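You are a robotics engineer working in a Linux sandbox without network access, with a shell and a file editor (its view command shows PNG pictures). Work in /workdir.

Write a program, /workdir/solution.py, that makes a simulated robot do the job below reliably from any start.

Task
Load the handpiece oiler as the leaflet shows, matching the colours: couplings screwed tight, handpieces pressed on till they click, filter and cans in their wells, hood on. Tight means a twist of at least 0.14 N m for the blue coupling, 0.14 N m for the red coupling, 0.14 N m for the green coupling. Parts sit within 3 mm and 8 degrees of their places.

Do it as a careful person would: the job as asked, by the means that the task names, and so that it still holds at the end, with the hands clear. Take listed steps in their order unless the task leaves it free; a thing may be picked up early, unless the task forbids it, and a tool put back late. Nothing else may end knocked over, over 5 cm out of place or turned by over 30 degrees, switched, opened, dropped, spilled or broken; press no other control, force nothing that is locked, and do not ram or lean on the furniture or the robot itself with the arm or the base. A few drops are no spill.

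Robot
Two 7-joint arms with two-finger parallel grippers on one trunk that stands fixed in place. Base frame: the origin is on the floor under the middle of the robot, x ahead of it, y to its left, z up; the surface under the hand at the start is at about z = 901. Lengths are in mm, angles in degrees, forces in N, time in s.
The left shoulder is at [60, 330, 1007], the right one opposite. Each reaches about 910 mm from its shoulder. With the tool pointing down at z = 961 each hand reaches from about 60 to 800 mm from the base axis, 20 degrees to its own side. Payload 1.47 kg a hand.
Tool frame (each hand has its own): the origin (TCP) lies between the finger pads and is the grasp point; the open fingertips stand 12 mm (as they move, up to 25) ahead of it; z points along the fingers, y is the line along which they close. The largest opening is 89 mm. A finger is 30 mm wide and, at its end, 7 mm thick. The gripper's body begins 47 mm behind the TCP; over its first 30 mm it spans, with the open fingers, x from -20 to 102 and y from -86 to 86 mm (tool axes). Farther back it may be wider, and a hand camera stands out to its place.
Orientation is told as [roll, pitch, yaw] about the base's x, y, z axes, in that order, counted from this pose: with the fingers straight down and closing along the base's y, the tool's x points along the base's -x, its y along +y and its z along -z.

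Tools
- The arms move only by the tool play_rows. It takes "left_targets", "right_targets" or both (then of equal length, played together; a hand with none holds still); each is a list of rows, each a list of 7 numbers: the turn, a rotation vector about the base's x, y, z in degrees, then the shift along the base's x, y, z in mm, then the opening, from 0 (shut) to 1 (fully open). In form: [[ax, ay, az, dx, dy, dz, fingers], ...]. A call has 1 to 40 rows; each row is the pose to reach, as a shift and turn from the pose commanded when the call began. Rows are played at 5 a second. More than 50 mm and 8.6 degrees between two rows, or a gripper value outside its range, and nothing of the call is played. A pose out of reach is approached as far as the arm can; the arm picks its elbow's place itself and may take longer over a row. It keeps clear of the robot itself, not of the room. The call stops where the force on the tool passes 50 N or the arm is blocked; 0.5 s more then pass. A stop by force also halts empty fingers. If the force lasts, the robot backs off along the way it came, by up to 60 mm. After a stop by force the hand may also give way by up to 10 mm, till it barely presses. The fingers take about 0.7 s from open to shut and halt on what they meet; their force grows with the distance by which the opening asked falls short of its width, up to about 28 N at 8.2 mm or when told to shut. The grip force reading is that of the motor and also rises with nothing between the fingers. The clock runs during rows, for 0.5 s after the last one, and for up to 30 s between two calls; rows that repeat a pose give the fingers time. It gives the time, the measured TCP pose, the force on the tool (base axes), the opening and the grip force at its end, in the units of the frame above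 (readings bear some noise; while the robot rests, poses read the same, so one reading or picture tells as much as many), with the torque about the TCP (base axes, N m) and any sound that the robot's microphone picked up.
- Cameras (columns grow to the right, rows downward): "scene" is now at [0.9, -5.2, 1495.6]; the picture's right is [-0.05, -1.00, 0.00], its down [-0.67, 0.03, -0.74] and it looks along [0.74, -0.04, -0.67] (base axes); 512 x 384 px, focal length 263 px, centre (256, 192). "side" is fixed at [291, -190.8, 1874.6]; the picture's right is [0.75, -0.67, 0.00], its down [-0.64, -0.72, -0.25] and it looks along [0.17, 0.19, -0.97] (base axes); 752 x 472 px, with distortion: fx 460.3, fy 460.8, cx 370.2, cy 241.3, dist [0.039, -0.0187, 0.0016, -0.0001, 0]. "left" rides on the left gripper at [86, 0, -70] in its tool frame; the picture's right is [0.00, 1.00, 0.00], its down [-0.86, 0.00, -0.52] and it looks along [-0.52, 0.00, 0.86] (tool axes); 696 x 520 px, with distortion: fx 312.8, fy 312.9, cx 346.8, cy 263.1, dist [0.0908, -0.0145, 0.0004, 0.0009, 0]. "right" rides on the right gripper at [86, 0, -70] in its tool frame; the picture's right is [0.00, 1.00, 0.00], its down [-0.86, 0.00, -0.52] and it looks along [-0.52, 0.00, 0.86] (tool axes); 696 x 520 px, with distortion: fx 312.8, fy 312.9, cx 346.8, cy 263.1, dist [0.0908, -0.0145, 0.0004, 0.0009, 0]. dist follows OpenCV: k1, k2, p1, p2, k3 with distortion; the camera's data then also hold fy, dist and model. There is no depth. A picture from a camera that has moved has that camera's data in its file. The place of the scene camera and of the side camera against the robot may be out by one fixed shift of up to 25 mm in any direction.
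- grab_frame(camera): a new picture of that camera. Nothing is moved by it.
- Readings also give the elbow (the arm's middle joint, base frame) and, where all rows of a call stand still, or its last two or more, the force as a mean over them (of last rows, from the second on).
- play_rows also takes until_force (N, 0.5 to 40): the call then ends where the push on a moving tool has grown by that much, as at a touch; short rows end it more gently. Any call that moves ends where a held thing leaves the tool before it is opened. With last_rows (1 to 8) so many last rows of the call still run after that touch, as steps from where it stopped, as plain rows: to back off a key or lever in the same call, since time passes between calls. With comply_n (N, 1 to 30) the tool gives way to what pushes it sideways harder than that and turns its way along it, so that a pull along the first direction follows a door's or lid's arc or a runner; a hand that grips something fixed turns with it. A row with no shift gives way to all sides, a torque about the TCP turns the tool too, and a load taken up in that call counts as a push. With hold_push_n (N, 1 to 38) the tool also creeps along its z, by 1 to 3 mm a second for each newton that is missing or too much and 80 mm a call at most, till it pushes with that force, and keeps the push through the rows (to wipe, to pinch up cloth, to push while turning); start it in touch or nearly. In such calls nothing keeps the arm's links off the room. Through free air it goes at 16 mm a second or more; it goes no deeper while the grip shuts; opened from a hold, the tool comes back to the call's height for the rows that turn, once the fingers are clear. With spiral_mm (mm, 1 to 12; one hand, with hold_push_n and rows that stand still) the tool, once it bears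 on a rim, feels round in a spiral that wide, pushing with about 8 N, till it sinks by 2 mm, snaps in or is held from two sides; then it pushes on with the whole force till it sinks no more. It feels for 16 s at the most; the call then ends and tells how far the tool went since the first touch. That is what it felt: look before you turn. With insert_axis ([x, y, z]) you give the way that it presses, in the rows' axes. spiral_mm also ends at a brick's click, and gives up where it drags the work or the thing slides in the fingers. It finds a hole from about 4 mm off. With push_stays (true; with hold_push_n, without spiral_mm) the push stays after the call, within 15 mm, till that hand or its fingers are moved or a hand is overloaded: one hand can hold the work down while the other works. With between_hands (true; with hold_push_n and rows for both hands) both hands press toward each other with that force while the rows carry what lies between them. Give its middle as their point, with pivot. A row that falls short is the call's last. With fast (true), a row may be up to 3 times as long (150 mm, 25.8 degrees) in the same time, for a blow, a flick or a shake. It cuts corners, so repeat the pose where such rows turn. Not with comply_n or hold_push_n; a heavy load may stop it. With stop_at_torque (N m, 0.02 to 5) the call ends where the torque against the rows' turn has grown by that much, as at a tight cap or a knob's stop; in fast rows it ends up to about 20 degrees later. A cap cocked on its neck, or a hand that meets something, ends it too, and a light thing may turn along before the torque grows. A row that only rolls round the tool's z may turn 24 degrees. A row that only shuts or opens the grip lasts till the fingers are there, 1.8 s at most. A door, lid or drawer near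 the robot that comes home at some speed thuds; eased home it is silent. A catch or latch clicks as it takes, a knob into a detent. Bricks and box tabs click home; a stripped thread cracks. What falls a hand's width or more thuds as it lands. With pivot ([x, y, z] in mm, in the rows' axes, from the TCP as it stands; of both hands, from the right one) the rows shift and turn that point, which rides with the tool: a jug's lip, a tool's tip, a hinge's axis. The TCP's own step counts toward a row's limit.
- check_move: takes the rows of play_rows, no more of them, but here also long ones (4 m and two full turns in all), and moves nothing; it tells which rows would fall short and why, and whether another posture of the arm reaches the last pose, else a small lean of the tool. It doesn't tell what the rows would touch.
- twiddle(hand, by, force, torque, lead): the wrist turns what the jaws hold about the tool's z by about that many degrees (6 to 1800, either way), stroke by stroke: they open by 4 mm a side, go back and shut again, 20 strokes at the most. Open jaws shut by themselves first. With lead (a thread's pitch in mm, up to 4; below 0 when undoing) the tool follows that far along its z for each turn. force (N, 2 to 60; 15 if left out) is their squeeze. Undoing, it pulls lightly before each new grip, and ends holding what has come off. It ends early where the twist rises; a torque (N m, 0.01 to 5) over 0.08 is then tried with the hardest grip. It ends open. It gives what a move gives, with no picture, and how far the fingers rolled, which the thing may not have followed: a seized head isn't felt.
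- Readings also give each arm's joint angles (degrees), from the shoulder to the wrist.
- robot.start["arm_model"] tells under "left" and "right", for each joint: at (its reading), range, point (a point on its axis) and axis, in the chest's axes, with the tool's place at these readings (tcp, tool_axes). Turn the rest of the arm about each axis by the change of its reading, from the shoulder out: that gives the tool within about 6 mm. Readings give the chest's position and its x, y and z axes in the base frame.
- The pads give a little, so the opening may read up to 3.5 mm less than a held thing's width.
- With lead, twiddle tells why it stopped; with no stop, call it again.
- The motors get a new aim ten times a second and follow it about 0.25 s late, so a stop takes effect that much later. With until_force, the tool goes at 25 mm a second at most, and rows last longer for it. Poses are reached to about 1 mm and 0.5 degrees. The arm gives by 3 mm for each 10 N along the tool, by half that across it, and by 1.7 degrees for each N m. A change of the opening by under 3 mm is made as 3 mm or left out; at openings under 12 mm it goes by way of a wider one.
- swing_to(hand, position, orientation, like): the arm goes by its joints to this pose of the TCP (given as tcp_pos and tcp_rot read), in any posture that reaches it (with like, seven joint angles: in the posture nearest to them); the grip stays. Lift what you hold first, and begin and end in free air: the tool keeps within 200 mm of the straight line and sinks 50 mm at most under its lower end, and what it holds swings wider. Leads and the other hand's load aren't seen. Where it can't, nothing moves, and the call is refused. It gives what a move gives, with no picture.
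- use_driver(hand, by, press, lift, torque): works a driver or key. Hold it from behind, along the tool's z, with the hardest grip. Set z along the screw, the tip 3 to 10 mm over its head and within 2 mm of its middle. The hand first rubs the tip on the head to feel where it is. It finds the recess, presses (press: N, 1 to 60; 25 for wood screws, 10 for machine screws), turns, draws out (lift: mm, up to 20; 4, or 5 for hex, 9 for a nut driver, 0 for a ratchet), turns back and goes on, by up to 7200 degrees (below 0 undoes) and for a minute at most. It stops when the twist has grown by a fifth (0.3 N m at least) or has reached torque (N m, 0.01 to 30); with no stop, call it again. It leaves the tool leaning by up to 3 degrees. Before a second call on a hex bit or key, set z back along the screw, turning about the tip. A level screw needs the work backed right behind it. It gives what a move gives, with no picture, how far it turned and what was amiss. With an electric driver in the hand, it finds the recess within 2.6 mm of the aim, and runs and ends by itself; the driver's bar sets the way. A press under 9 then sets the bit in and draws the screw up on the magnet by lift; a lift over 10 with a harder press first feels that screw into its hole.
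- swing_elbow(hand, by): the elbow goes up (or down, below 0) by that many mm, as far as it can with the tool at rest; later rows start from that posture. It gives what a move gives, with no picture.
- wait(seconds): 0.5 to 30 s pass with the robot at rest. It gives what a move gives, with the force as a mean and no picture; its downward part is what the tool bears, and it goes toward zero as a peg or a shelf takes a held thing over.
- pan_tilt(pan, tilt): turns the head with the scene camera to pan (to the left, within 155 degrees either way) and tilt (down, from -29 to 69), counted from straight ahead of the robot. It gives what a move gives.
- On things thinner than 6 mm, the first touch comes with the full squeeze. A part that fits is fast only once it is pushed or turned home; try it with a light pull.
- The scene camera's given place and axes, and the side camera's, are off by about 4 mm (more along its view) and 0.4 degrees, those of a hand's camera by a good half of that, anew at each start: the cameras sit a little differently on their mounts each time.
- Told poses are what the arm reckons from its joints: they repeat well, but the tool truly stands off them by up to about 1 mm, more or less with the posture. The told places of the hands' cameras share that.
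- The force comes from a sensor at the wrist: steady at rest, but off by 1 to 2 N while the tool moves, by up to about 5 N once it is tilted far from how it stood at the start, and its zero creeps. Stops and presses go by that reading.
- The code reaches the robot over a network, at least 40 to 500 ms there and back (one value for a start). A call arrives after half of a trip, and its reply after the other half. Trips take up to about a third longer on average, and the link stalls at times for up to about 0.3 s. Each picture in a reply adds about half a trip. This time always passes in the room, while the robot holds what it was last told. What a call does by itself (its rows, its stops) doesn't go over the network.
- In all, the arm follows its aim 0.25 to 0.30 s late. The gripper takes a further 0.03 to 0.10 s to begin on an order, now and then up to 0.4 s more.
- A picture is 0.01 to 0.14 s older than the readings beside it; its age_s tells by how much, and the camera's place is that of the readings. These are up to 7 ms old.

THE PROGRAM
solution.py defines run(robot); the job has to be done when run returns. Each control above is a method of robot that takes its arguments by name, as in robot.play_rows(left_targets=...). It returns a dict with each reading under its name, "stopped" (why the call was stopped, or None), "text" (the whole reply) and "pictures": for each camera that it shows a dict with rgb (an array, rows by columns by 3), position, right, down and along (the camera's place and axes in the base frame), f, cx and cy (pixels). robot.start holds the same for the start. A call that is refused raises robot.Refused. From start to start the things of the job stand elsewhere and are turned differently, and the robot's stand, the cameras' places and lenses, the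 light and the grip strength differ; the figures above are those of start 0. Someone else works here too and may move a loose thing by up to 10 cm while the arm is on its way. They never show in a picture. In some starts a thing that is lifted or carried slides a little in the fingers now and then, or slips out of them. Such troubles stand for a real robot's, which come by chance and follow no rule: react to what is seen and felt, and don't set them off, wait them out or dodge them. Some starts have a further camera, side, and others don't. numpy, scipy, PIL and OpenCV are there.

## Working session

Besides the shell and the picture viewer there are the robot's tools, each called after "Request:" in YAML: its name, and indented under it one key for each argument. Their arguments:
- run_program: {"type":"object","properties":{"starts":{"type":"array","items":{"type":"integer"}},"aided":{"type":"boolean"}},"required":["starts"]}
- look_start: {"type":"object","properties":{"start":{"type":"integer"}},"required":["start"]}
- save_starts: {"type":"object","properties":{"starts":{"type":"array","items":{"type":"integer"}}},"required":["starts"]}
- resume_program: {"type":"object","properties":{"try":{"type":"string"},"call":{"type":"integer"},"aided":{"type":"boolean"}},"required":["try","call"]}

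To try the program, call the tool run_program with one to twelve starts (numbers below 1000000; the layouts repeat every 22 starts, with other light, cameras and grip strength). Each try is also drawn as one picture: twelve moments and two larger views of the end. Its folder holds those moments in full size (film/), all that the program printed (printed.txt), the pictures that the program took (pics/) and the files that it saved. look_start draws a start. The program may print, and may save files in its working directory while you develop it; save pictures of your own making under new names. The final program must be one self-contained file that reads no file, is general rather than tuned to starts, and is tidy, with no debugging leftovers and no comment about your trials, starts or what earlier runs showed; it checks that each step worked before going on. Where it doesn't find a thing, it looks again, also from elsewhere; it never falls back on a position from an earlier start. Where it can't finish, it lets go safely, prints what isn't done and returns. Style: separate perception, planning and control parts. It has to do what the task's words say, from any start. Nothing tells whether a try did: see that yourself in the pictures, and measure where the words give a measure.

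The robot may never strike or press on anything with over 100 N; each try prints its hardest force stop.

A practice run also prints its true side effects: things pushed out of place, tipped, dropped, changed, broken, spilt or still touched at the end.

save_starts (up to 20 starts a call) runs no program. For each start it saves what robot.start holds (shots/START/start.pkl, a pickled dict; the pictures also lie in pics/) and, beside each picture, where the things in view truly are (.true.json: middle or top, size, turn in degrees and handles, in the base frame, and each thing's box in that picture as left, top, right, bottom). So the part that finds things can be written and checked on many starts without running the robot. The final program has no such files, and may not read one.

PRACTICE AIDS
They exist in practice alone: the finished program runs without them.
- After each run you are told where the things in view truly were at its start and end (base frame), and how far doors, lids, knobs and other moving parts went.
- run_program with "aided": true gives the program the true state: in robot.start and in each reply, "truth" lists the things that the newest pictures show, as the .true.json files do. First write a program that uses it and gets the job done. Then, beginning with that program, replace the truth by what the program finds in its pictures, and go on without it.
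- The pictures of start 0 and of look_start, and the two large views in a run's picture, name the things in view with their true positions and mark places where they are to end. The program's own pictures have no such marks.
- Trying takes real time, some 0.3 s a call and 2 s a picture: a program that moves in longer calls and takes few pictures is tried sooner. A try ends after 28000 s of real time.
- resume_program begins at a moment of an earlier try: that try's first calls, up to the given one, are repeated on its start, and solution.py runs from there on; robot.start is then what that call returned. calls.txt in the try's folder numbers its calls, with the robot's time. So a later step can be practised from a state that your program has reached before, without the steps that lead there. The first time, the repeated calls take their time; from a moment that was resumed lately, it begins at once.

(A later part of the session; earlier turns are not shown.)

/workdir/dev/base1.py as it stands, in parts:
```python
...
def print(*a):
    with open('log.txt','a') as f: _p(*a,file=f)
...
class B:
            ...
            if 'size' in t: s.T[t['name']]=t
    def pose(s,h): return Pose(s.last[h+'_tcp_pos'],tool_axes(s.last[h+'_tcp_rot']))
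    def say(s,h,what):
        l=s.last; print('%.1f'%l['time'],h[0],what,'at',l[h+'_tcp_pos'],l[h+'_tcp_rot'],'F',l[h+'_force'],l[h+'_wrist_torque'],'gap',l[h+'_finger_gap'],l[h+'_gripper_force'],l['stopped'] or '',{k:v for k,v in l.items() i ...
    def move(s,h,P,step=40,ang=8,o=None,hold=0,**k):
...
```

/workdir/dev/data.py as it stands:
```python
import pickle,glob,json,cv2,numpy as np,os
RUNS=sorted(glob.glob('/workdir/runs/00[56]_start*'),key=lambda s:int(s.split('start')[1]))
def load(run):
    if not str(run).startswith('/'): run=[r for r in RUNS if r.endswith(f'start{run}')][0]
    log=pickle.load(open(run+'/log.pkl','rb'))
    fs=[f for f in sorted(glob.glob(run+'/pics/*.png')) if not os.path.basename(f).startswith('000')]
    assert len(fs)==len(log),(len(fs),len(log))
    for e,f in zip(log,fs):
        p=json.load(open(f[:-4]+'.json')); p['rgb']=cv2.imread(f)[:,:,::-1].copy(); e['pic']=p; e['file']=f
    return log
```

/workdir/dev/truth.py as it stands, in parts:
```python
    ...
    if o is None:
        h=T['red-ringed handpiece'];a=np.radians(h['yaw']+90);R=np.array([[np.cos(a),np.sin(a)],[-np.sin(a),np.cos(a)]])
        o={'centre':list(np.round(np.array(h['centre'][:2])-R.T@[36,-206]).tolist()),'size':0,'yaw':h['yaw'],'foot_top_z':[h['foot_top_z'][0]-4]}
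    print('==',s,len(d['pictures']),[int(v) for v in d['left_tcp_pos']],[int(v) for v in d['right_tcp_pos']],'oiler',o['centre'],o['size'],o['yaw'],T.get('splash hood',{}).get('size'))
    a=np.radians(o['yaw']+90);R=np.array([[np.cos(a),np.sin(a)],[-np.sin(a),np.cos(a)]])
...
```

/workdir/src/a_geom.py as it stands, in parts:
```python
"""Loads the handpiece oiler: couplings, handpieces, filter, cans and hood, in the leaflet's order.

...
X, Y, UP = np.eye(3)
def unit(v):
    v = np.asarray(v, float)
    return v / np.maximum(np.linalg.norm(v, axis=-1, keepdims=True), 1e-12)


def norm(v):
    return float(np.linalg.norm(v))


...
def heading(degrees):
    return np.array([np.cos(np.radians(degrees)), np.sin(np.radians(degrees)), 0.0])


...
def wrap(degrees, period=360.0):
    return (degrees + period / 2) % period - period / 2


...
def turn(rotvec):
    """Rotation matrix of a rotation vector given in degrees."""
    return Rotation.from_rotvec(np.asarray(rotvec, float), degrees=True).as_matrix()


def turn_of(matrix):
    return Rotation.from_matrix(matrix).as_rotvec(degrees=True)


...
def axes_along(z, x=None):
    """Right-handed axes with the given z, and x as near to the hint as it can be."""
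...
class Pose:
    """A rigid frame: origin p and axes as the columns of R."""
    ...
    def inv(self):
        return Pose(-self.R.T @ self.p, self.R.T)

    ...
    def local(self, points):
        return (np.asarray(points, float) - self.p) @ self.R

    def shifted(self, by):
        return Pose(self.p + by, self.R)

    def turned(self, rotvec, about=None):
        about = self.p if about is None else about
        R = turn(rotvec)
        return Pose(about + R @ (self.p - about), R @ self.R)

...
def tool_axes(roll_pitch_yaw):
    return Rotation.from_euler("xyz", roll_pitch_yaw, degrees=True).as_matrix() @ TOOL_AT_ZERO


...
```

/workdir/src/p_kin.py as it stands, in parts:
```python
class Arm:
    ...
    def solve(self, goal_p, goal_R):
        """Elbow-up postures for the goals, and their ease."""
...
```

View /workdir/tmp/m.png

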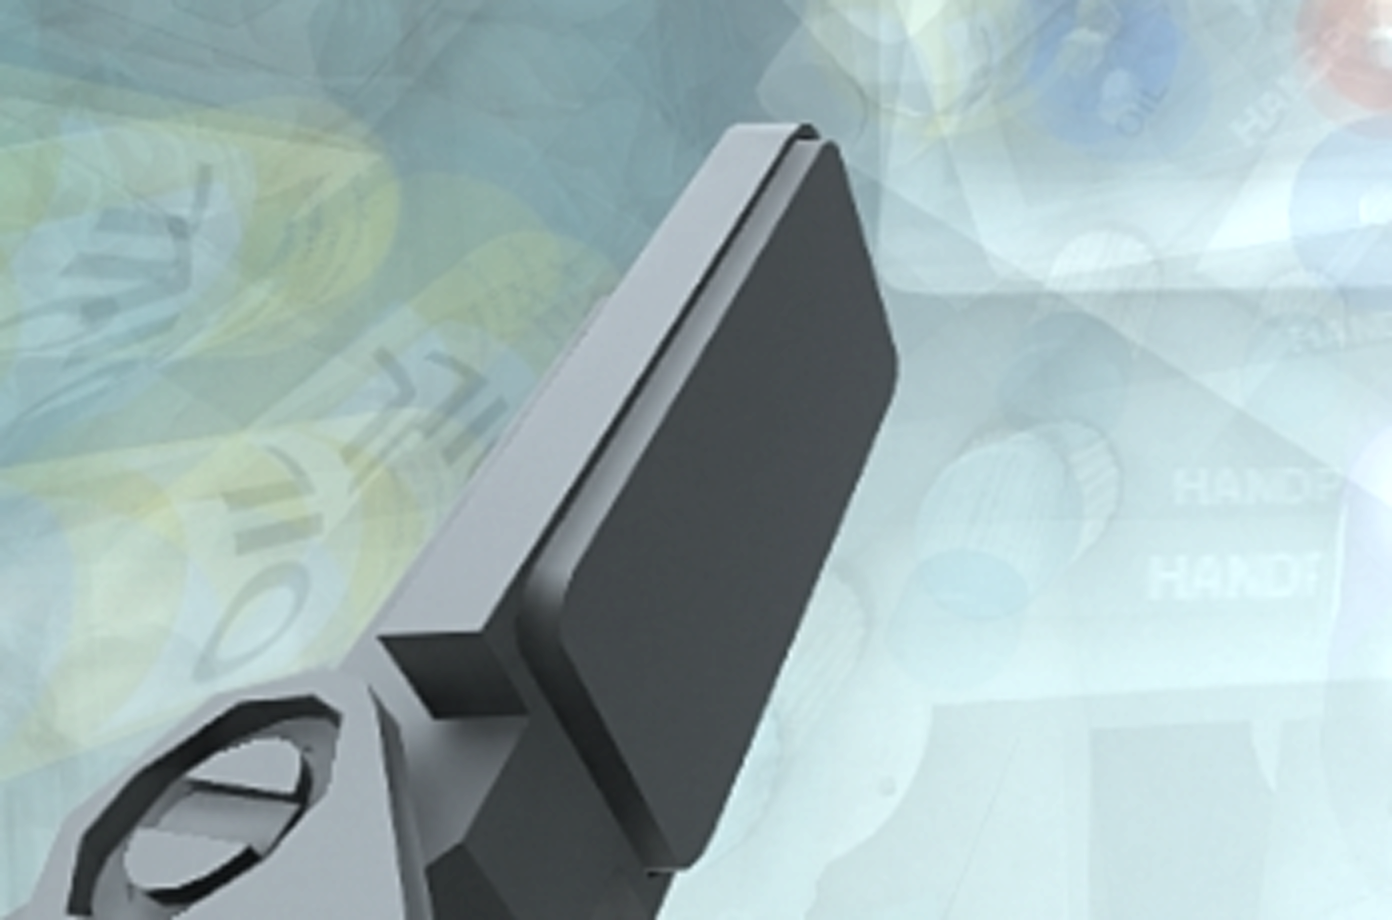

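```bash
cd /workdir; cat > src/b_shapes.py <<'E'
# ======================================================================================
# What the things look like (at scale 1; each start's scale is measured on the oiler)
# ======================================================================================

@dataclass(frozen=True)
class Round:
    """A cylinder or cone about an upright axis."""
    colour: str
    low: float
    high: float
    radius: float
    top_radius: float = None
    x: float = 0.0
    y: float = 0.0

    @property
    def middle(self):
        return np.array([self.x, self.y, (self.low + self.high) / 2])

    def radius_at(self, z):
        return np.interp(z, [self.low, self.high], [self.radius, self.top_radius or self.radius])

    def ring(self, z, count, share=1.0):
        a = np.linspace(0, 2 * np.pi, count, endpoint=False)
        r = share * self.radius_at(z)
        return np.column_stack([self.x + r * np.cos(a), self.y + r * np.sin(a), np.full(count, z)])

    def corners(self):
        return np.vstack([self.ring(self.low, 48), self.ring(self.high, 48)])

    def distance(self, p):
        out = np.hypot(p[..., 0] - self.x, p[..., 1] - self.y) - self.radius_at(p[..., 2])
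        over = np.abs(p[..., 2] - self.middle[2]) - (self.high - self.low) / 2
        return np.hypot(np.maximum(out, 0), np.maximum(over, 0)) + np.minimum(np.maximum(out, over), 0)


@dataclass(frozen=True)
class Box:
    colour: str
    low: tuple
    high: tuple

    @property
    def middle(self):
        return np.add(self.low, self.high) / 2

    def corners(self):
        return np.array(list(itertools.product(*zip(self.low, self.high))), float)

    def distance(self, p):
        d = np.abs(p - self.middle) - np.subtract(self.high, self.low) / 2
        return np.linalg.norm(np.maximum(d, 0), axis=-1) + np.minimum(d.max(-1), 0)


E
cat > src/c_view.py <<'E'
HUES = {"red": (-2, 18, 0.40), "yellow": (47, 16, 0.50), "green": (135, 25, 0.35), "teal": (186, 20, 0.22),
        "blue": (220, 16, 0.45), "purple": (275, 22, 0.38)}


def ramp(value, low, high):
    return np.clip((value - low) / (high - low), 0, 1)


class View:
    """One picture with its camera."""

    def __init__(self, picture):
        self.told = self.camera = Pose(picture["position"], axes_along(picture["along"], picture["right"]))
        self.focal = np.array([picture["f"], picture.get("fy", picture["f"])])
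        self.centre = np.array([picture["cx"], picture["cy"]])
        self.lens = np.array(picture.get("dist", np.zeros(5)), float)
        self.rgb = self._balanced(cv2.GaussianBlur(np.asarray(picture["rgb"], np.float32), (0, 0), 0.6))
        self.hsv = cv2.cvtColor(self.rgb, cv2.COLOR_RGB2HSV)
        self.size = np.array(self.rgb.shape[1::-1])
        self._shares = {}

    @staticmethod
    def _balanced(rgb):
        """Takes out the colour cast, judged by the bright, greyish parts of the picture."""
        sample = rgb[::6, ::6].reshape(-1, 3) + 1
        light = sample.mean(1)
        tint = sample / light[:, None]
        plain = (np.ptp(tint, axis=1) < 0.4) & (sample.max(1) < 250) & (light >= np.median(light))
        return rgb / np.median(tint[plain], 0).astype(np.float32) if plain.sum() > 200 else rgb

    def pixels(self, rays):
        """Pixels of points given in the camera's own frame."""
        x, y = np.moveaxis(np.clip(rays[..., :2] / np.maximum(rays[..., 2:], 1e-3), -1.9, 1.9), -1, 0)
        k1, k2, p1, p2, k3 = self.lens
        r2 = np.minimum(x * x + y * y, 3.6)
        gain = 1 + r2 * (k1 + r2 * (k2 + r2 * k3))
        bent = np.stack([x * gain + 2 * p1 * x * y + p2 * (r2 + 2 * x * x),
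                         y * gain + p1 * (r2 + 2 * y * y) + 2 * p2 * x * y], -1)
        return bent * self.focal + self.centre

    def project(self, points):
        return self.pixels(self.camera.local(points))

    def rays(self, pixels):
        K = np.array([[self.focal[0], 0, self.centre[0]], [0, self.focal[1], self.centre[1]], [0, 0, 1]])
        flat = cv2.undistortPoints(np.asarray(pixels, float).reshape(-1, 1, 2), K, self.lens)[:, 0]
        return unit(np.column_stack([flat, np.ones(len(flat))]) @ self.camera.R.T)

    def on_level(self, pixels, z):
        rays = self.rays(pixels)
        return self.camera.p + rays * ((z - self.camera.p[2]) / np.minimum(rays[:, 2:], -1e-3))

    def share(self, colour):
        """How surely each pixel has this colour, from 0 to 1."""
        if colour not in self._shares:
            hue, width, least = HUES[colour]
            h, s, v = cv2.split(self.hsv)
            self._shares[colour] = (ramp(np.abs(wrap(h - hue)), width + 8, width - 4)
                                    * ramp(s, least - 0.1, least + 0.1) * ramp(s * v, 6, 16)).astype(np.float32)
        return self._shares[colour]


def sample(image, pixels, outside=0.0):
    """Values of a picture at pixels of any array shape."""
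    pixels = np.asarray(pixels, np.float32)
    flat = pixels.reshape(-1, 2)
    grid = np.resize(flat, (len(flat) // 1024 + 1, 1024, 2))
    values = cv2.remap(image, grid, None, cv2.INTER_LINEAR, borderValue=(outside,) * 3)
    return values.reshape(-1, *image.shape[2:])[:len(flat)].reshape(pixels.shape[:-1] + image.shape[2:])


def outline(view, pose, corners, spacing=3.0):
    """Points (in the thing's frame) along the outline of a convex solid, and the outline's normals in the picture."""
    seen = view.camera.local(pose.at(corners))
    flat = (seen[:, :2] / np.maximum(seen[:, 2:], 20) * view.focal).astype(np.float32)
    order = cv2.convexHull(flat, returnPoints=False)[:, 0]
    loop = np.append(order, order[0])
    sides = np.diff(flat[loop], axis=0)
    run = np.append(0, np.cumsum(np.linalg.norm(sides, axis=1)))
    count = int(np.clip(run[-1] / spacing, 12, 90))
    at = (np.arange(count) + 0.5) / count * run[-1]
    points = np.column_stack([np.interp(at, run, c) for c in corners[loop].T])
    along = unit(sides[np.clip(np.searchsorted(run, at) - 1, 0, len(sides) - 1)])
    return points, np.column_stack([along[:, 1], -along[:, 0]])


def peak_of(steps, strength, merit):
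    """Per row: where the strength peaks, to a fraction of a step, at the peak of most merit; and that merit."""
    peaks = (strength >= np.roll(strength, 1, 1)) & (strength >= np.roll(strength, -1, 1))
    peaks[:, :2] = peaks[:, -2:] = False
    best = np.clip((merit * peaks).argmax(1), 2, len(steps) - 3)
    rows = np.arange(len(best))
    before, here, after = (strength[rows, best + k] for k in (-2, 0, 2))
    shift = np.clip((after - before) / np.maximum(2 * here - before - after, 1e-6), -1.5, 1.5)
    return steps[best] + shift * (steps[1] - steps[0]), (merit * peaks)[rows, best]


def colour_edges(view, pixels, normals, colour, reach):
    """Along each normal: how far off the border of the colour lies, and whether there is one."""
    steps = np.arange(-reach - 2, reach + 2.01, 0.5)
    line = pixels[:, None] + steps[:, None] * normals[:, None]
    share = sample(view.share(colour), line)
    strength = np.linalg.norm(ndimage.gaussian_filter1d(sample(view.rgb, line), 1.0, axis=1, order=1), axis=2)
    fall = np.zeros_like(share)
    fall[:, 4:-4] = np.maximum(share[:, :-8] - share[:, 8:], 0)
    offset, merit = peak_of(steps, strength, fall ** 2 * np.sqrt(strength) * np.exp(-0.5 * (steps / reach) ** 2))
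    return offset, (merit > 0.25) & ((line > 1) & (line < view.size - 2)).all((1, 2))


E
cat src/a_geom.py src/b_shapes.py src/c_view.py > tmp/lib.py; cat > tmp/k.py <<'E'
import sys; sys.path[:0]=['dev','tmp']
from data import *
from lib import *
np.set_printoptions(precision=2,suppress=True,linewidth=150)
NOM=Pose([85.7,0,-70.2],axes_along([-.518,0,.8554],Y))
v=View(load(1)[1]['pic']); v.camera=NOM
def back(px,axis,val):
    r=v.rays([[ (px[0]+.5)/4-.5,(px[1]+.5)/4-.5+290]])[0]; return NOM.p+r*(val-NOM.p[axis])/r[axis]
for px in[(728,125),(805,125),(612,297),(598,299),(380,637),(345,665),(482,630)]: print('front',px,back(px,0,16))
for px in[(838,148),(897,358),(890,410),(715,845),(815,155),(575,580)]: print('pad',px,back(px,1,-44.4))
E
python3 tmp/k.py
```

```text
front (728, 125) [ 16.   -53.46   8.85]
front (805, 125) [ 16.   -47.39   8.72]
front (612, 297) [ 16.   -53.27  -8.39]
front (598, 299) [ 16.   -54.11  -8.53]
front (380, 637) [ 16.   -53.03 -30.38]
front (345, 665) [ 16.   -53.81 -31.69]
front (482, 630) [ 16.   -48.04 -30.26]
pad (838, 148) [ 14.97 -44.4    7.11]
pad (897, 358) [ -9.98 -44.4    7.  ]
pad (890, 410) [-12.75 -44.4    3.78]
pad (715, 845) [-13.07 -44.4  -27.86]
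pad (815, 155) [ 17.27 -44.4    3.84]
pad (575, 580) [ 16.55 -44.4  -28.15]
```

```bash
cd /workdir; cat > dev/ba.py <<'E'
import sys; sys.path[:0]=['dev','tmp']
from data import *
from lib import *
from scipy.sparse import lil_matrix
np.set_printoptions(precision=2,suppress=True,linewidth=170)
NOM=Pose([85.7,0,-70.2],axes_along([-.518,0,.8554],Y))
# geometry: stud x, dy, r, z ; well x, dy, r, zlow, ztop ; teal r, ztop
g0=np.array([-40,58,18,40, 48,64,27,35,62, 19,56.])
def solids(g):
    return [Round(c,g[3],g[3]+.01,g[2],None,g[0],k*g[1]) for c,k in(('blue',1),('red',0),('green',-1))]+[Round(c,g[7],g[8],g[6],None,g[4],k*g[5]) for c,k in(('yellow',1),('purple',-1))]+[Round('teal',g[7],g[10],g[9],None,g[4],0)]
f0=np.array([16,12,53.4,11,15,-29.]) # front x, tip z, outer y, pad tip z, pad halfwidth
def fingers(f):
    P=[];D=[]
    for s in(-1,1):
        for a,b,n in(((f[0],s*48.5,f[1]),(f[0],s*52.4,f[1]),6),((f[0],s*f[2],f[1]-2),(f[0],s*f[2],f[1]-15),10),((10,s*44.4,f[3]),(-10,s*44.4,f[3]),10),((-f[4],s*44.4,f[3]-5),(-f[4],s*44.4,f[3]-32),12)):
            P+=list(np.linspace(a,b,n)); D+=[unit(np.subtract(b,a))]*n
    return np.array(P),np.array(D)
def mount(m): return Pose(NOM.p+m[:3],turn(m[3:])@NOM.R)
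def opose(o): return Pose(o[:3],turn(UP*o[3]))
out=[]
g=g0.copy(); f=f0.copy()
state={}
for rnd in range(3):
  obs=[]
  for r in RUNS:
    L=load(r); T=L[-1]['truth']
    hp=T['red-ringed handpiece']; yaw=hp['yaw']+90; s=T['splash hood']['size'][0]/180
    F=Pose([0,0,0],turn(UP*yaw)); F.p=np.array(hp['centre'])-F.R@[36,-206,0]
    if 'handpiece oiler' in T: F.p=np.array(T['handpiece oiler']['centre'])
    F.p[2]=T['splash hood']['foot_top_z'][0]
    tr=np.r_[F.p,yaw,s]
    st=pickle.load(open(f"shots/{r.split('start')[1]}/start.pkl",'rb'))
    for h in('left','right'):
        told=Pose(st[h+'_tcp_pos'],tool_axes(st[h+'_tcp_rot'])).inv()@View(st['pictures'][h]).told
        allv=[View(e['pic']) for e in L if e['cam']==h and e['tag'] in('oiler','survey')]
        V=allv[1:3]+allv[4:]
        x=state.get((r,h),np.r_[np.zeros(6),tr])
        # fingers
        P,D=fingers(f); v=allv[0]; v.camera=mount(x[:6]); px=v.project(P); t=unit(v.project(P+D)-px); N=np.c_[t[:,1],-t[:,0]]
        def strength(line): return np.mean([np.sqrt(np.linalg.norm(ndimage.gaussian_filter1d(sample(w.rgb,line),1.0,axis=-2,order=1),axis=-1)) for w in allv],0)
        steps=np.arange(-22,22.1,.5); S=strength(px[:,None]+steps[:,None]*N[:,None])
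        best=None
        G=np.array(list(itertools.product(np.arange(-5,5.1,.4),repeat=3)))
        off=((v.project(P[None]-G[:,None])-px)*N).sum(-1)
        sc=S[np.arange(len(P)),np.clip(np.round((off+22)*2).astype(int),0,88)].mean(1)
        o=off[sc.argmax()]
        o,_=peak_of(steps,S,S*np.exp(-.5*((steps-o[:,None])/1.5)**2))
        fo=(N,px+o[:,None]*N)
        if rnd==0: x[:3]=G[sc.argmax()]
        def res(x,g,f,M,fo=fo):
            m=mount(x[:6]); O=opose(x[6:10]); S=solids(g); R=[]
            for tool,k,u,n,tg in M:
                so=S[k]; p=np.c_[so.x+u[:,0]*so.radius,so.y+u[:,1]*so.radius,so.low+u[:,2]*(so.high-so.low)]
                R.append(((v.pixels((tool@m).local(O.at(p*x[10])))-tg)*n).sum(1)*.3)
            R.append(((v.pixels(m.local(fingers(f)[0]))-fo[1])*fo[0]).sum(1))
            R.append(x[:6]/[2,2,2,.3,.3,.3]*.3)
            return np.concatenate(R)
        gl=g.copy()
        for reach in((14,7,3) if rnd==0 else (3,)):
            M=[]
            for w in V:
                tool=w.told@told.inv(); w.camera=tool@mount(x[:6]); O=opose(x[6:10])
                for k,so in enumerate(solids(gl)):
                    p,n=outline(w,O,so.corners()*x[10],8); q=w.project(O.at(p))
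                    o,ok=colour_edges(w,q,n,so.colour,reach)
                    p=p/x[10]; u=np.c_[(p[:,0]-so.x)/so.radius,(p[:,1]-so.y)/so.radius,(p[:,2]-so.low)/(so.high-so.low)]
                    M.append((tool,k,u[ok],n[ok],(q+o[:,None]*n)[ok]))
            so=least_squares(lambda z:np.r_[res(z[:11],z[11:],f,M),(z[6:11]-tr)/[1,1,.5,.3,.002]*.3,(z[11:]-g)*.02],np.r_[x,gl],loss='soft_l1',f_scale=.3,max_nfev=8,x_scale=np.r_[[1]*3,[.2]*3,1,1,1,.3,.01,[1]*11])
            x,gl=so.x[:11],so.x[11:]
        state[r,h]=x; obs.append((x,gl,M,res,tr))
  g=np.median([o[1] for o in obs],0)
  print('g',g,'\nsd',np.std([o[1] for o in obs],0))
  # global gauss-newton on finger constants
  H=np.zeros((5,5));b=np.zeros(5)
  for x,gl,M,res,tr in obs:
    fun=lambda z:res(z[:11],g,np.r_[z[11:],0],M)
    z=np.r_[x,f[:5]]; r0=fun(z); J=np.array([(fun(z+e*1e-3)-r0)/1e-3 for e in np.eye(16)]).T; w=1/np.sqrt(1+(r0/.3)**2)
    A=J.T@(J*w[:,None]); c=J.T@(r0*w); K=A[11:,:11]@np.linalg.inv(A[:11,:11]); H+=A[11:,11:]-K@A[:11,11:]; b+=c[11:]-K@c[:11]
  f[:5]-=np.linalg.solve(H+np.eye(5)*.1,b); print('f',f,np.sqrt(np.diag(np.linalg.inv(H)))*.2)
  print('mean mount',np.mean([o[0][:6] for o in obs],0),np.std([o[0][:6] for o in obs],0))
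for (x,gl,M,res,tr),k in zip(obs,state):
    r=res(x,gl,f,M); print(k[0][-7:],k[1],x[:6],x[6:]-tr,'%.2f %.2f'%(np.median(abs(r[:-82]))/.3,np.median(abs(r[-82:-6]))))
E
time python3 dev/ba.py
```

```text
g [-37.92  57.94  17.86  45.24  51.95  64.17  26.64  37.98  62.43  19.14  56.97] 
sd [0.89 0.28 0.11 1.83 0.99 0.51 0.27 1.86 1.79 0.4  2.17]
f [ 15.71  12.43  53.39  11.41  15.29 -29.  ] [0.16 0.19 0.12 0.05 0.05]
mean mount [-0.11 -0.65 -0.62 -0.06  0.02 -0.03] [1.97 1.64 2.   0.17 0.29 0.2 ]
g [-37.78  57.86  17.82  45.13  51.89  64.05  26.63  37.83  62.39  19.16  56.44] 
sd [0.64 0.82 0.26 1.01 1.55 0.85 0.36 0.99 0.81 0.36 1.22]
f [ 16.63  11.23  52.65  11.35  15.34 -29.  ] [0.17 0.2  0.12 0.05 0.05]
mean mount [-0.01 -0.65 -0.23 -0.05 -0.02 -0.03] [2.13 1.71 2.05 0.18 0.34 0.2 ]
g [-37.81  57.87  17.82  45.16  51.77  63.97  26.64  37.93  62.44  19.16  56.26] 
sd [0.58 0.26 0.08 0.54 0.48 0.29 0.3  0.7  0.76 0.28 1.09]
f [ 16.85  11.12  52.4   11.6   15.45 -29.  ] [0.15 0.18 0.11 0.05 0.05]
mean mount [-0.03 -0.58 -0.57 -0.05 -0.01 -0.02] [2.65 1.76 2.35 0.21 0.42 0.18]
_start0 left [-0.23 -2.43 -1.91  0.05 -0.1   0.14] [ 0.76  0.18 -0.33  0.45 -0.  ] 0.32 0.26
_start0 right [ 6.47 -4.54 -1.86 -0.68 -1.36 -0.58] [-1.15  0.87 -0.54  0.5   0.01] 0.64 0.36
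_start1 left [ 6.31 -4.91 -0.88  0.   -1.03 -0.17] [ 0.89  3.01 -0.46  0.61  0.01] 0.95 0.42
_start1 right [ 0.2   0.39 -0.49  0.09  0.24  0.11] [ 0.03 -0.81 -0.    0.45 -0.  ] 0.30 0.37
_start2 left [-1.51  0.22 -4.38  0.07 -0.07 -0.21] [-0.03  0.7  -0.    0.23 -0.  ] 0.31 0.27
_start2 right [-2.6   0.08 -1.15 -0.06  0.04  0.03] [-0.    0.17  0.    0.07  0.  ] 0.32 0.42
_start3 left [-0.26  1.66  0.43 -0.08  0.22 -0.03] [-0.02  1.13  0.   -0.07  0.  ] 0.26 0.44
_start3 right [ 1.75  0.14  0.28 -0.02  0.12 -0.32] [-0.01  0.52  0.   -0.03  0.  ] 0.17 0.43
_start5 left [-0.24  0.78 -0.51  0.19  0.21  0.24] [-0.01 -0.38 -0.    0.21 -0.  ] 0.36 0.36
_start5 right [-1.69 -0.11 -0.97  0.32  0.31 -0.01] [-0.   -0.03 -0.    0.44 -0.  ] 0.37 0.33
_start8 left [-0.71 -0.46  1.86 -0.32 -0.03 -0.12] [ 0.03  1.14 -0.12 -0.16 -0.  ] 0.35 0.72
_start8 right [-3.54 -0.88  5.41  0.04  0.23 -0.24] [ 0.06  0.94  0.   -0.29  0.  ] 0.38 0.39
start10 left [-1.58 -1.57 -0.33 -0.07  0.19  0.03] [ 0.1  -0.75  0.   -0.07  0.  ] 0.24 0.38
start10 right [-2.31 -0.11 -0.79 -0.01  0.18 -0.02] [-0.04  0.21 -0.    0.06 -0.  ] 0.29 0.33
start12 left [ 0.85  0.37 -1.3   0.17  0.35  0.07] [-0.06 -0.92 -0.   -0.19 -0.  ] 0.53 0.32
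start12 right [-1.88 -0.86  1.02 -0.23  0.02  0.08] [-0.01 -0.22  0.   -0.11  0.  ] 0.32 0.27
start14 left [ 6.07  0.65 -7.83  0.34 -0.89  0.1 ] [-0.51 -3.38  1.63 -0.18  0.01] 0.73 0.57
start14 right [-0.85  3.12  0.02 -0.03  0.12  0.25] [-0.1  -0.79 -0.01 -0.09 -0.  ] 0.21 0.35
start15 left [ 0.84  0.54 -0.69 -0.27 -0.2   0.14] [-0.04  0.4   0.    0.19  0.  ] 0.25 0.45
start15 right [ 1.16 -0.37 -3.47 -0.26  0.14  0.08] [ 0.02 -0.17 -0.01  0.13 -0.  ] 0.18 0.39
start16 left [-3.22 -0.09  0.88 -0.13  0.15  0.15] [ 0.   -0.04 -0.    0.02 -0.  ] 0.30 0.40
start16 right [-0.49 -3.78  1.67 -0.23  0.38 -0.18] [ 0.03 -0.63  0.    0.03  0.  ] 0.30 0.43
start18 left [-2.12 -1.53  1.34  0.11 -0.04  0.09] [-0.81 -1.08 -0.65  0.33 -0.  ] 0.34 0.27
start18 right [-1.04  0.73  0.46 -0.02  0.24 -0.04] [0.06 0.3  0.   0.59 0.  ] 0.13 0.36
start20 left [-1.58 -1.57 -2.42 -0.08  0.22  0.07] [-0.01  0.09  0.   -0.06  0.  ] 0.26 0.35
start20 right [ 1.37 -0.63  0.9  -0.16  0.17 -0.16] [-0.    0.   -0.   -0.18 -0.  ] 0.32 0.32
real	1m27.407s
user	1m58.735s
sys	0m3.607s
```

```bash
cd /workdir; cat > tmp/k.py <<'E'
import sys; sys.path[:0]=['dev','tmp']
from data import *
from lib import *
NOM=Pose([85.7,0,-70.2],axes_along([-.518,0,.8554],Y))
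def mount(m): m=np.array(m); return Pose(NOM.p+m[:3],turn(m[3:])@NOM.R)
good={(0,'left'):[-0.23,-2.43,-1.91,0.05,-0.1,0.14],(1,'right'):[0.2,0.39,-0.49,0.09,0.24,0.11],(2,'left'):[-1.51,0.22,-4.38,0.07,-0.07,-0.21],(3,'right'):[1.75,0.14,0.28,-0.02,0.12,-0.32],(10,'right'):[-2.31,-0.11,-0.79,-0.01,0.18,-0.02],(12,'right'):[-1.88,-0.86,1.02,-0.23,0.02,0.08],(14,'right'):[-0.85,3.12,0.02,-0.03,0.12,0.25],(18,'left'):[-2.12,-1.53,1.34,0.11,-0.04,0.09],(18,'right'):[-1.04,0.73,0.46,-0.02,0.24,-0.04],(20,'left'):[-1.58,-1.57,-2.42,-0.08,0.22,0.07],(20,'right'):[1.37,-0.63,0.9,-0.16,0.17,-0.16]}
acc=0
z=np.arange(16,-44,-1/12)
for (s,h),m in good.items():
    V=[View(e['pic']) for e in load(s) if e['cam']==h]
    G=np.mean([np.sqrt(np.sqrt((cv2.Sobel(v.rgb,-1,1,0)**2+cv2.Sobel(v.rgb,-1,0,1)**2).sum(2))) for v in V],0)
    v=V[0]; v.camera=mount(m); ims=[]
    for sg in(-1,1):
        a,b=np.meshgrid(np.arange(40,64,1/12),z); ims.append(sample(G,v.project(np.stack([a*0+16.5,sg*a,b],-1))))
    for sg in(-1,1):
        a,b=np.meshgrid(np.arange(-20,20,1/12),z); ims.append(sample(G,v.project(np.stack([a,a*0+sg*44.4,b],-1))))
    acc=acc+np.hstack(ims)
im=cv2.cvtColor(np.clip((acc/acc.max())**1.5*255,0,255).astype(np.uint8),cv2.COLOR_GRAY2BGR)
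for zz in range(15,-44,-5): y=(16-zz)*12; im[y,::4]=(0,0,255); cv2.putText(im,str(zz),(0,y),0,.4,(0,255,255))
for x0,a0,a1 in((0,40,64),(288,40,64),(576,-20,20),(1056,-20,20)):
    for a in range(a0,a1,5): x=x0+(a-a0)*12; im[::4,x]=(0,0,255); cv2.putText(im,str(a),(x,30),0,.4,(0,255,255))
cv2.imwrite('tmp/m.png',im)
E
python3 tmp/k.py
```

```text
(no output)
```

View /workdir/tmp/m.png

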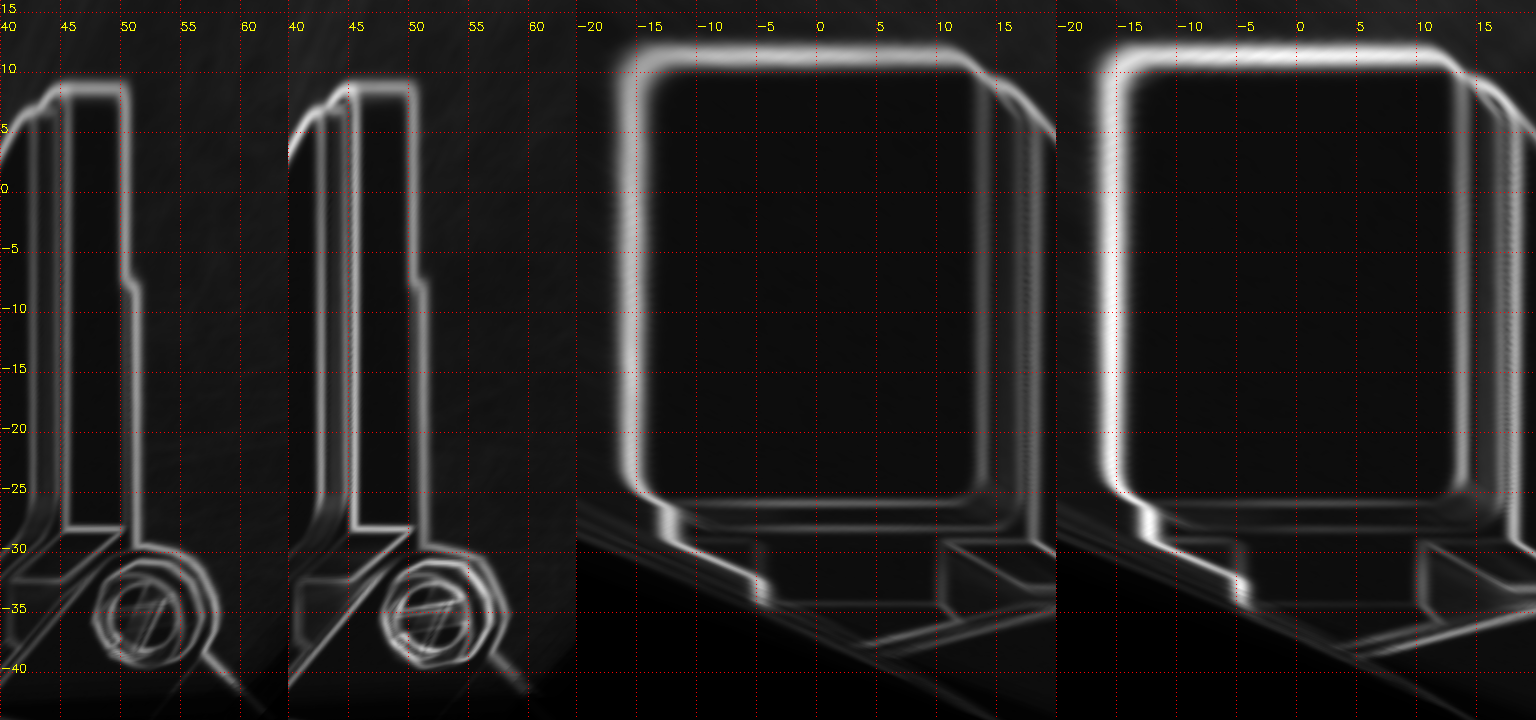

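```bash
cd /workdir; python3 - <<'E'
s=open('dev/ba.py').read()
a=s.index('f0=np.array'); b=s.index('def mount')
s=s[:a]+'''f0=np.array([14.5,11.0,51.6,11.4,14.8,52.7,-26,44.4,14.0]) # front x, tip z, outer y, pad tip z, pad halfwidth, outer2, pad back, pad y, pad front
def fingers(f):
    P=[];D=[]
    for s in(-1,1):
        y=s*f[7]
        for a,b,n in(((f[0],s*47.3,f[1]),(f[0],s*50.8,f[1]),5),((f[0],s*f[2],f[1]-2),(f[0],s*f[2],f[1]-15),12),((f[0],s*f[5],-9),(f[0],s*f[5],-26),12),((10,y,f[3]),(-10,y,f[3]),14),((-f[4],y,7),(-f[4],y,-22),16),((f[8],y,6),(f[8],y,-22),8),((-10,y,f[6]),(10,y,f[6]),8)):
            P+=list(np.linspace(a,b,n)); D+=[unit(np.subtract(b,a))]*n
    return np.array(P),np.array(D)
'''+s[b:]
s=s.replace("g0=np.array([-40,58,18,40, 48,64,27,35,62, 19,56.])","g0=np.array([-37.8,57.9,17.8,45.1,51.8,64,26.6,37.9,62.4,19.15,56.3])")
s=s.replace("H=np.zeros((5,5));b=np.zeros(5)","H=np.zeros((9,9));b=np.zeros(9)").replace("np.r_[z[11:],0]","z[11:]").replace("f[:5]","f[:9]").replace("np.eye(16)","np.eye(20)").replace("np.eye(5)*.1","np.eye(9)*1").replace("-82","-156").replace("(14,7,3)","(8,3)")
open('dev/ba.py','w').write(s)
E
time python3 dev/ba.py
```

```text
g [-37.85  57.86  17.83  45.12  51.7   64.04  26.59  38.06  62.25  19.13  56.03] 
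sd [0.62 0.14 0.06 0.49 0.58 0.37 0.19 0.91 1.02 0.39 1.59]
f [ 14.55  10.89  51.81  10.61  14.34  52.72 -26.35  44.01  14.52] [0.26 0.3  0.19 0.48 0.59 0.19 0.26 0.26 0.42]
mean mount [-1.03 -0.32 -0.07 -0.03  0.11 -0.  ] [1.35 1.29 2.18 0.14 0.15 0.15]
g [-37.82  57.86  17.82  45.13  51.7   63.98  26.65  37.96  62.23  19.23  55.4 ] 
sd [0.63 0.13 0.06 0.48 0.5  0.22 0.15 0.74 0.65 0.23 1.15]
f [ 14.29  11.35  52.09  10.26  13.85  53.   -26.51  43.8   14.9 ] [0.71 0.82 0.52 0.8  0.98 0.53 0.44 0.44 0.7 ]
mean mount [-1.   -0.32 -0.07 -0.02  0.1  -0.  ] [1.4  1.25 2.22 0.14 0.15 0.15]
g [-37.76  57.86  17.82  45.15  51.8   63.97  26.67  38.    62.26  19.28  55.27] 
sd [0.63 0.13 0.06 0.47 0.49 0.22 0.14 0.74 0.66 0.23 0.98]
f [ 14.08  11.6   52.26  10.01  13.53  53.17 -26.64  43.66  15.12] [0.79 0.91 0.58 0.9  1.1  0.59 0.49 0.49 0.78]
mean mount [-0.91 -0.33 -0.01 -0.02  0.09 -0.  ] [1.39 1.25 2.21 0.13 0.15 0.15]
_start0 left [-0.15 -2.26 -1.95  0.14 -0.06  0.14] [0.04 0.32 0.   0.44 0.  ] 0.28 0.10
_start0 right [-2.37  0.19  1.58 -0.05 -0.07 -0.28] [-0.02 -0.31 -0.    0.54  0.  ] 0.25 0.13
_start1 left [-3.46 -0.57  5.02  0.03 -0.17 -0.17] [-0.   -0.09 -0.    0.59 -0.  ] 0.35 0.12
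_start1 right [ 0.24  0.26 -0.38  0.06  0.25  0.09] [ 0.03 -0.84 -0.    0.46 -0.  ] 0.31 0.13
_start2 left [-1.21  0.22 -4.34  0.08 -0.09 -0.21] [-0.03  0.68 -0.    0.2  -0.  ] 0.33 0.12
_start2 right [-2.52  0.19 -0.98 -0.08 -0.05  0.13] [-0.    0.13 -0.   -0.01 -0.  ] 0.36 0.11
_start3 left [-0.12  1.37  0.46 -0.14  0.23 -0.12] [-0.02  1.    0.   -0.01  0.  ] 0.31 0.12
_start3 right [ 1.67  0.17  0.14 -0.01  0.2  -0.34] [-0.01  0.58  0.   -0.01  0.  ] 0.20 0.17
_start5 left [-0.1   0.33 -0.47  0.09  0.21  0.11] [-0.02 -0.65 -0.    0.26 -0.  ] 0.40 0.11
_start5 right [-1.41  0.04 -0.8   0.28  0.25  0.09] [-0.   -0.16  0.    0.3   0.  ] 0.37 0.09
_start8 left [-0.78  0.09  1.89 -0.18  0.03  0.01] [ 0.07  1.29  0.   -0.24  0.  ] 0.34 0.10
_start8 right [-3.18 -0.42  5.56  0.14  0.05 -0.07] [ 0.07  1.25 -0.   -0.32 -0.  ] 0.41 0.14
start10 left [-1.17 -1.53 -0.18 -0.03  0.09 -0.  ] [ 0.09 -0.68  0.   -0.03  0.  ] 0.23 0.12
start10 right [-2.04 -0.06 -0.7   0.    0.11 -0.01] [-0.05  0.26 -0.02  0.07 -0.  ] 0.28 0.10
start12 left [ 0.81  0.15 -1.32  0.14  0.33 -0.02] [-0.06 -0.96 -0.   -0.12 -0.  ] 0.53 0.11
start12 right [-1.77 -0.64  1.07 -0.16 -0.05  0.15] [-0.   -0.1   0.   -0.13  0.  ] 0.32 0.10
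start14 left [-1.54 -2.95 -3.5   0.   -0.19 -0.14] [-0.13 -1.58  0.   -0.11  0.  ] 0.23 0.24
start14 right [-0.79  2.79  0.06 -0.14  0.11  0.17] [-0.11 -1.02 -0.   -0.07 -0.  ] 0.24 0.13
start15 left [ 0.97  0.51 -0.66 -0.27 -0.17  0.13] [-0.04  0.35  0.    0.18  0.  ] 0.29 0.14
start15 right [ 1.17 -0.27 -3.37 -0.21  0.17  0.08] [ 0.01 -0.04 -0.    0.16 -0.  ] 0.20 0.15
start16 left [-2.57 -0.21  1.05 -0.14 -0.    0.08] [ 0.   -0.06 -0.    0.08 -0.  ] 0.29 0.13
start16 right [ 0.01 -3.37  1.87 -0.12  0.26 -0.06] [ 0.02 -0.38  0.   -0.04  0.  ] 0.31 0.18
start18 left [-1.98 -1.32  0.94  0.17  0.12  0.19] [-0.17 -1.05 -0.    0.28 -0.  ] 0.20 0.13
start18 right [-1.01  0.72  0.52 -0.06  0.23 -0.02] [0.04 0.21 0.   0.55 0.  ] 0.13 0.09
start20 left [-1.63 -1.24 -2.45 -0.01  0.23  0.17] [-0.02  0.25  0.   -0.13  0.  ] 0.27 0.11
start20 right [ 1.41 -0.67  0.75 -0.16  0.21 -0.18] [ 0.   0.  -0.  -0.2 -0. ] 0.36 0.10
real	1m35.939s
user	1m58.246s
sys	0m8.581s
```

```bash
cd /workdir; cat > src/d_calib.py <<'E'
NOMINAL_MOUNT = Pose([85.7, 0, -70.2], axes_along([-0.5167, 0, 0.8562], Y))
FINGER_EDGES = (((14.55, 47.3, 10.89), (14.55, 50.8, 10.89), 5), ((14.55, 51.81, 9), (14.55, 51.81, -4), 12),
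                ((14.55, 52.72, -9), (14.55, 52.72, -26), 12), ((10, 44.01, 10.61), (-10, 44.01, 10.61), 14),
                ((-14.34, 44.01, 7), (-14.34, 44.01, -22), 16), ((14.52, 44.01, 6), (14.52, 44.01, -22), 8),
                ((-10, 44.01, -26.35), (10, 44.01, -26.35), 8))


def find_mount(views):
    """Where a hand's camera truly sits in the tool frame, from the edges of the open fingers in its pictures.

    Gives the mount and the median misfit in pixels.
    """
    points = np.vstack([np.linspace(a, b, n) * [1, side, 1] for side in (-1, 1) for a, b, n in FINGER_EDGES])
    along = np.vstack([np.tile(unit(np.subtract(b, a)), (n, 1)) for _ in (-1, 1) for a, b, n in FINGER_EDGES])

    def mount(change):
        return NOMINAL_MOUNT.turned(change[3:]).shifted(change[:3])

    def project(p, change=np.zeros(6)):
        return views[0].pixels(mount(change).local(p))

    pixels = project(points)
    normals = unit(project(points + along) - pixels)[:, ::-1] * [1, -1]
    steps = np.arange(-30, 30.1, 0.5)
    line = pixels[:, None] + steps[:, None] * normals[:, None]
    strength = np.mean([np.linalg.norm(ndimage.gaussian_filter1d(sample(v.rgb, line), 1.0, axis=1, order=1),
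                                       axis=2) ** 0.5 for v in views], 0)
    shifts = np.array(list(itertools.product(np.arange(-7.2, 7.3, 0.45), repeat=3)))
    shifts = shifts[np.linalg.norm(shifts, axis=1) < 8.5]
    merits = []
    for some in np.array_split(shifts, 20):
        offsets = ((project(points - some[:, None]) - pixels) * normals).sum(-1)
        index = np.clip(np.round((offsets - steps[0]) * 2).astype(int), 0, len(steps) - 1)
        merits.append(strength[np.arange(len(points)), index].mean(1))
    change = np.append(shifts[np.concatenate(merits).argmax()], np.zeros(3))
    for _ in range(2):
        near = ((project(points, change) - pixels) * normals).sum(1)
        found, _ = peak_of(steps, strength, strength * np.exp(-0.5 * ((steps - near[:, None]) / 1.5) ** 2))
        fit = least_squares(lambda c: np.append(((project(points, c) - pixels) * normals).sum(1) - found, c[3:] * 6),
                            change, loss="soft_l1", f_scale=0.3)
        change = fit.x
    return mount(change), float(np.median(np.abs(fit.fun)))


E
cat src/a_geom.py src/b_shapes.py src/c_view.py src/d_calib.py > tmp/lib.py
cat >> dev/data.py <<'E'
def calibrated(s,lib):
    L=load(s); st=pickle.load(open(f"/workdir/shots/{s}/start.pkl",'rb'))
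    for e in L: e['view']=lib.View(e['pic'])
    for h in('left','right'):
        told=lib.Pose(st[h+'_tcp_pos'],lib.tool_axes(st[h+'_tcp_rot'])).inv()@lib.View(st['pictures'][h]).told
        m,err=lib.find_mount([e['view'] for e in L if e['cam']==h and e['tag']=='survey'])
        for e in L:
            if e['cam']==h:
                e['tool']=e['view'].told@told.inv(); e['view'].camera=e['tool']@m; e['mount']=(m,err)
                if hasattr(e['view'],'ride_on'): e['view'].ride_on(e['tool'],m,88.8)
    return L
STARTS=[int(r.split('start')[1]) for r in RUNS]
E
cat > tmp/k.py <<'E'
import sys; sys.path[:0]=['dev','tmp']
from data import *
import lib
from lib import *
np.set_printoptions(precision=2,suppress=True,linewidth=170)
K=6
def rect(v,base,ax,s,r,w,h,side=None):
    to=v.camera.p-base; side=unit(np.cross(ax,to)) if side is None else side; fr=np.cross(side,ax)
    a,b=np.meshgrid(np.arange(-w,w,1/K),np.arange(125,-10,-1/K))
    d=np.sqrt(np.maximum(r*r-a*a,0))
    im=sample(v.rgb,v.project(base+s*(a[...,None]*side+b[...,None]*ax+d[...,None]*fr)))
    im=np.clip((im/255)**.7*255,0,255).astype(np.uint8)[:,:,::-1].copy()
    for z in range(0,125,10): y=(125-z)*K; im[y,::5]=(0,0,255); cv2.putText(im,str(z),(0,y),0,.35,(0,255,255))
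    for x in range(-20,21,10):
        if abs(x)<w: im[::5,(x+w)*K]=(0,0,255)
    return im
ims=[]
for s,n,r,w in((16,'cleaner can',22.5,28),(16,'oil can',22.5,28),(20,'mist filter',15,20),(20,'red coupling',12.9,18),(3,'green coupling',0,18),(3,'red-ringed handpiece',9,18),(20,'red-ringed handpiece',0,18)):
    L=calibrated(s,lib); T=L[-1]['truth']; sc=T['splash hood']['size'][0]/180; t=T[n]
    for e in L[1],L[5]: print(s,e['cam'],e['mount'][0].p-NOMINAL_MOUNT.p,turn_of(e['mount'][0].R@NOMINAL_MOUNT.R.T),e['mount'][1])
    c=np.array(t['centre']); ax=UP
    if t['tilt']: ax=heading(t['yaw']-(0 if 'coup' in n else 90))
    E=[e for e in L if e['tag']==n]
    if 'ringed' in n: E=[e for e in L if e['tag']=='oiler']
    e=min(E,key=lambda e:abs(unit(e['view'].camera.p-c)@ax))
    ims.append(rect(e['view'],c-ax*t['size'][2]/2,ax,sc,r,w,0))
cv2.imwrite('tmp/m.png',np.hstack(ims))
E
time python3 tmp/k.py
```

```text
16 left [-2.48 -0.14  1.26] [-0.11 -0.26  0.1 ] 0.09415686101441167
16 right [ 0.18 -2.87  2.01] [0.12 0.03 0.04] 0.18538832392072457
16 left [-2.48 -0.14  1.26] [-0.11 -0.26  0.1 ] 0.09415686101441167
16 right [ 0.18 -2.87  2.01] [0.12 0.03 0.04] 0.18538832392072457
20 left [-1.66 -1.23 -2.31] [-0.01  0.05  0.19] 0.16560164135236022
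20 right [ 1.01 -0.22  0.27] [-0.03  0.4  -0.04] 0.1267419622008048
20 left [-1.66 -1.23 -2.31] [-0.01  0.05  0.19] 0.16560164135236022
20 right [ 1.01 -0.22  0.27] [-0.03  0.4  -0.04] 0.1267419622008048
3 left [-0.13  1.38  0.46] [-0.14  0.11 -0.11] 0.10346720435449086
3 right [ 1.3   0.45 -0.29] [ 0.05  0.36 -0.21] 0.148802801769937
3 left [-0.13  1.38  0.46] [-0.14  0.11 -0.11] 0.10346720435449086
3 right [ 1.3   0.45 -0.29] [ 0.05  0.36 -0.21] 0.148802801769937
20 left [-1.66 -1.23 -2.31] [-0.01  0.05  0.19] 0.16560164135236022
20 right [ 1.01 -0.22  0.27] [-0.03  0.4  -0.04] 0.1267419622008048
real	0m10.949s
user	0m9.141s
sys	0m1.992s
```

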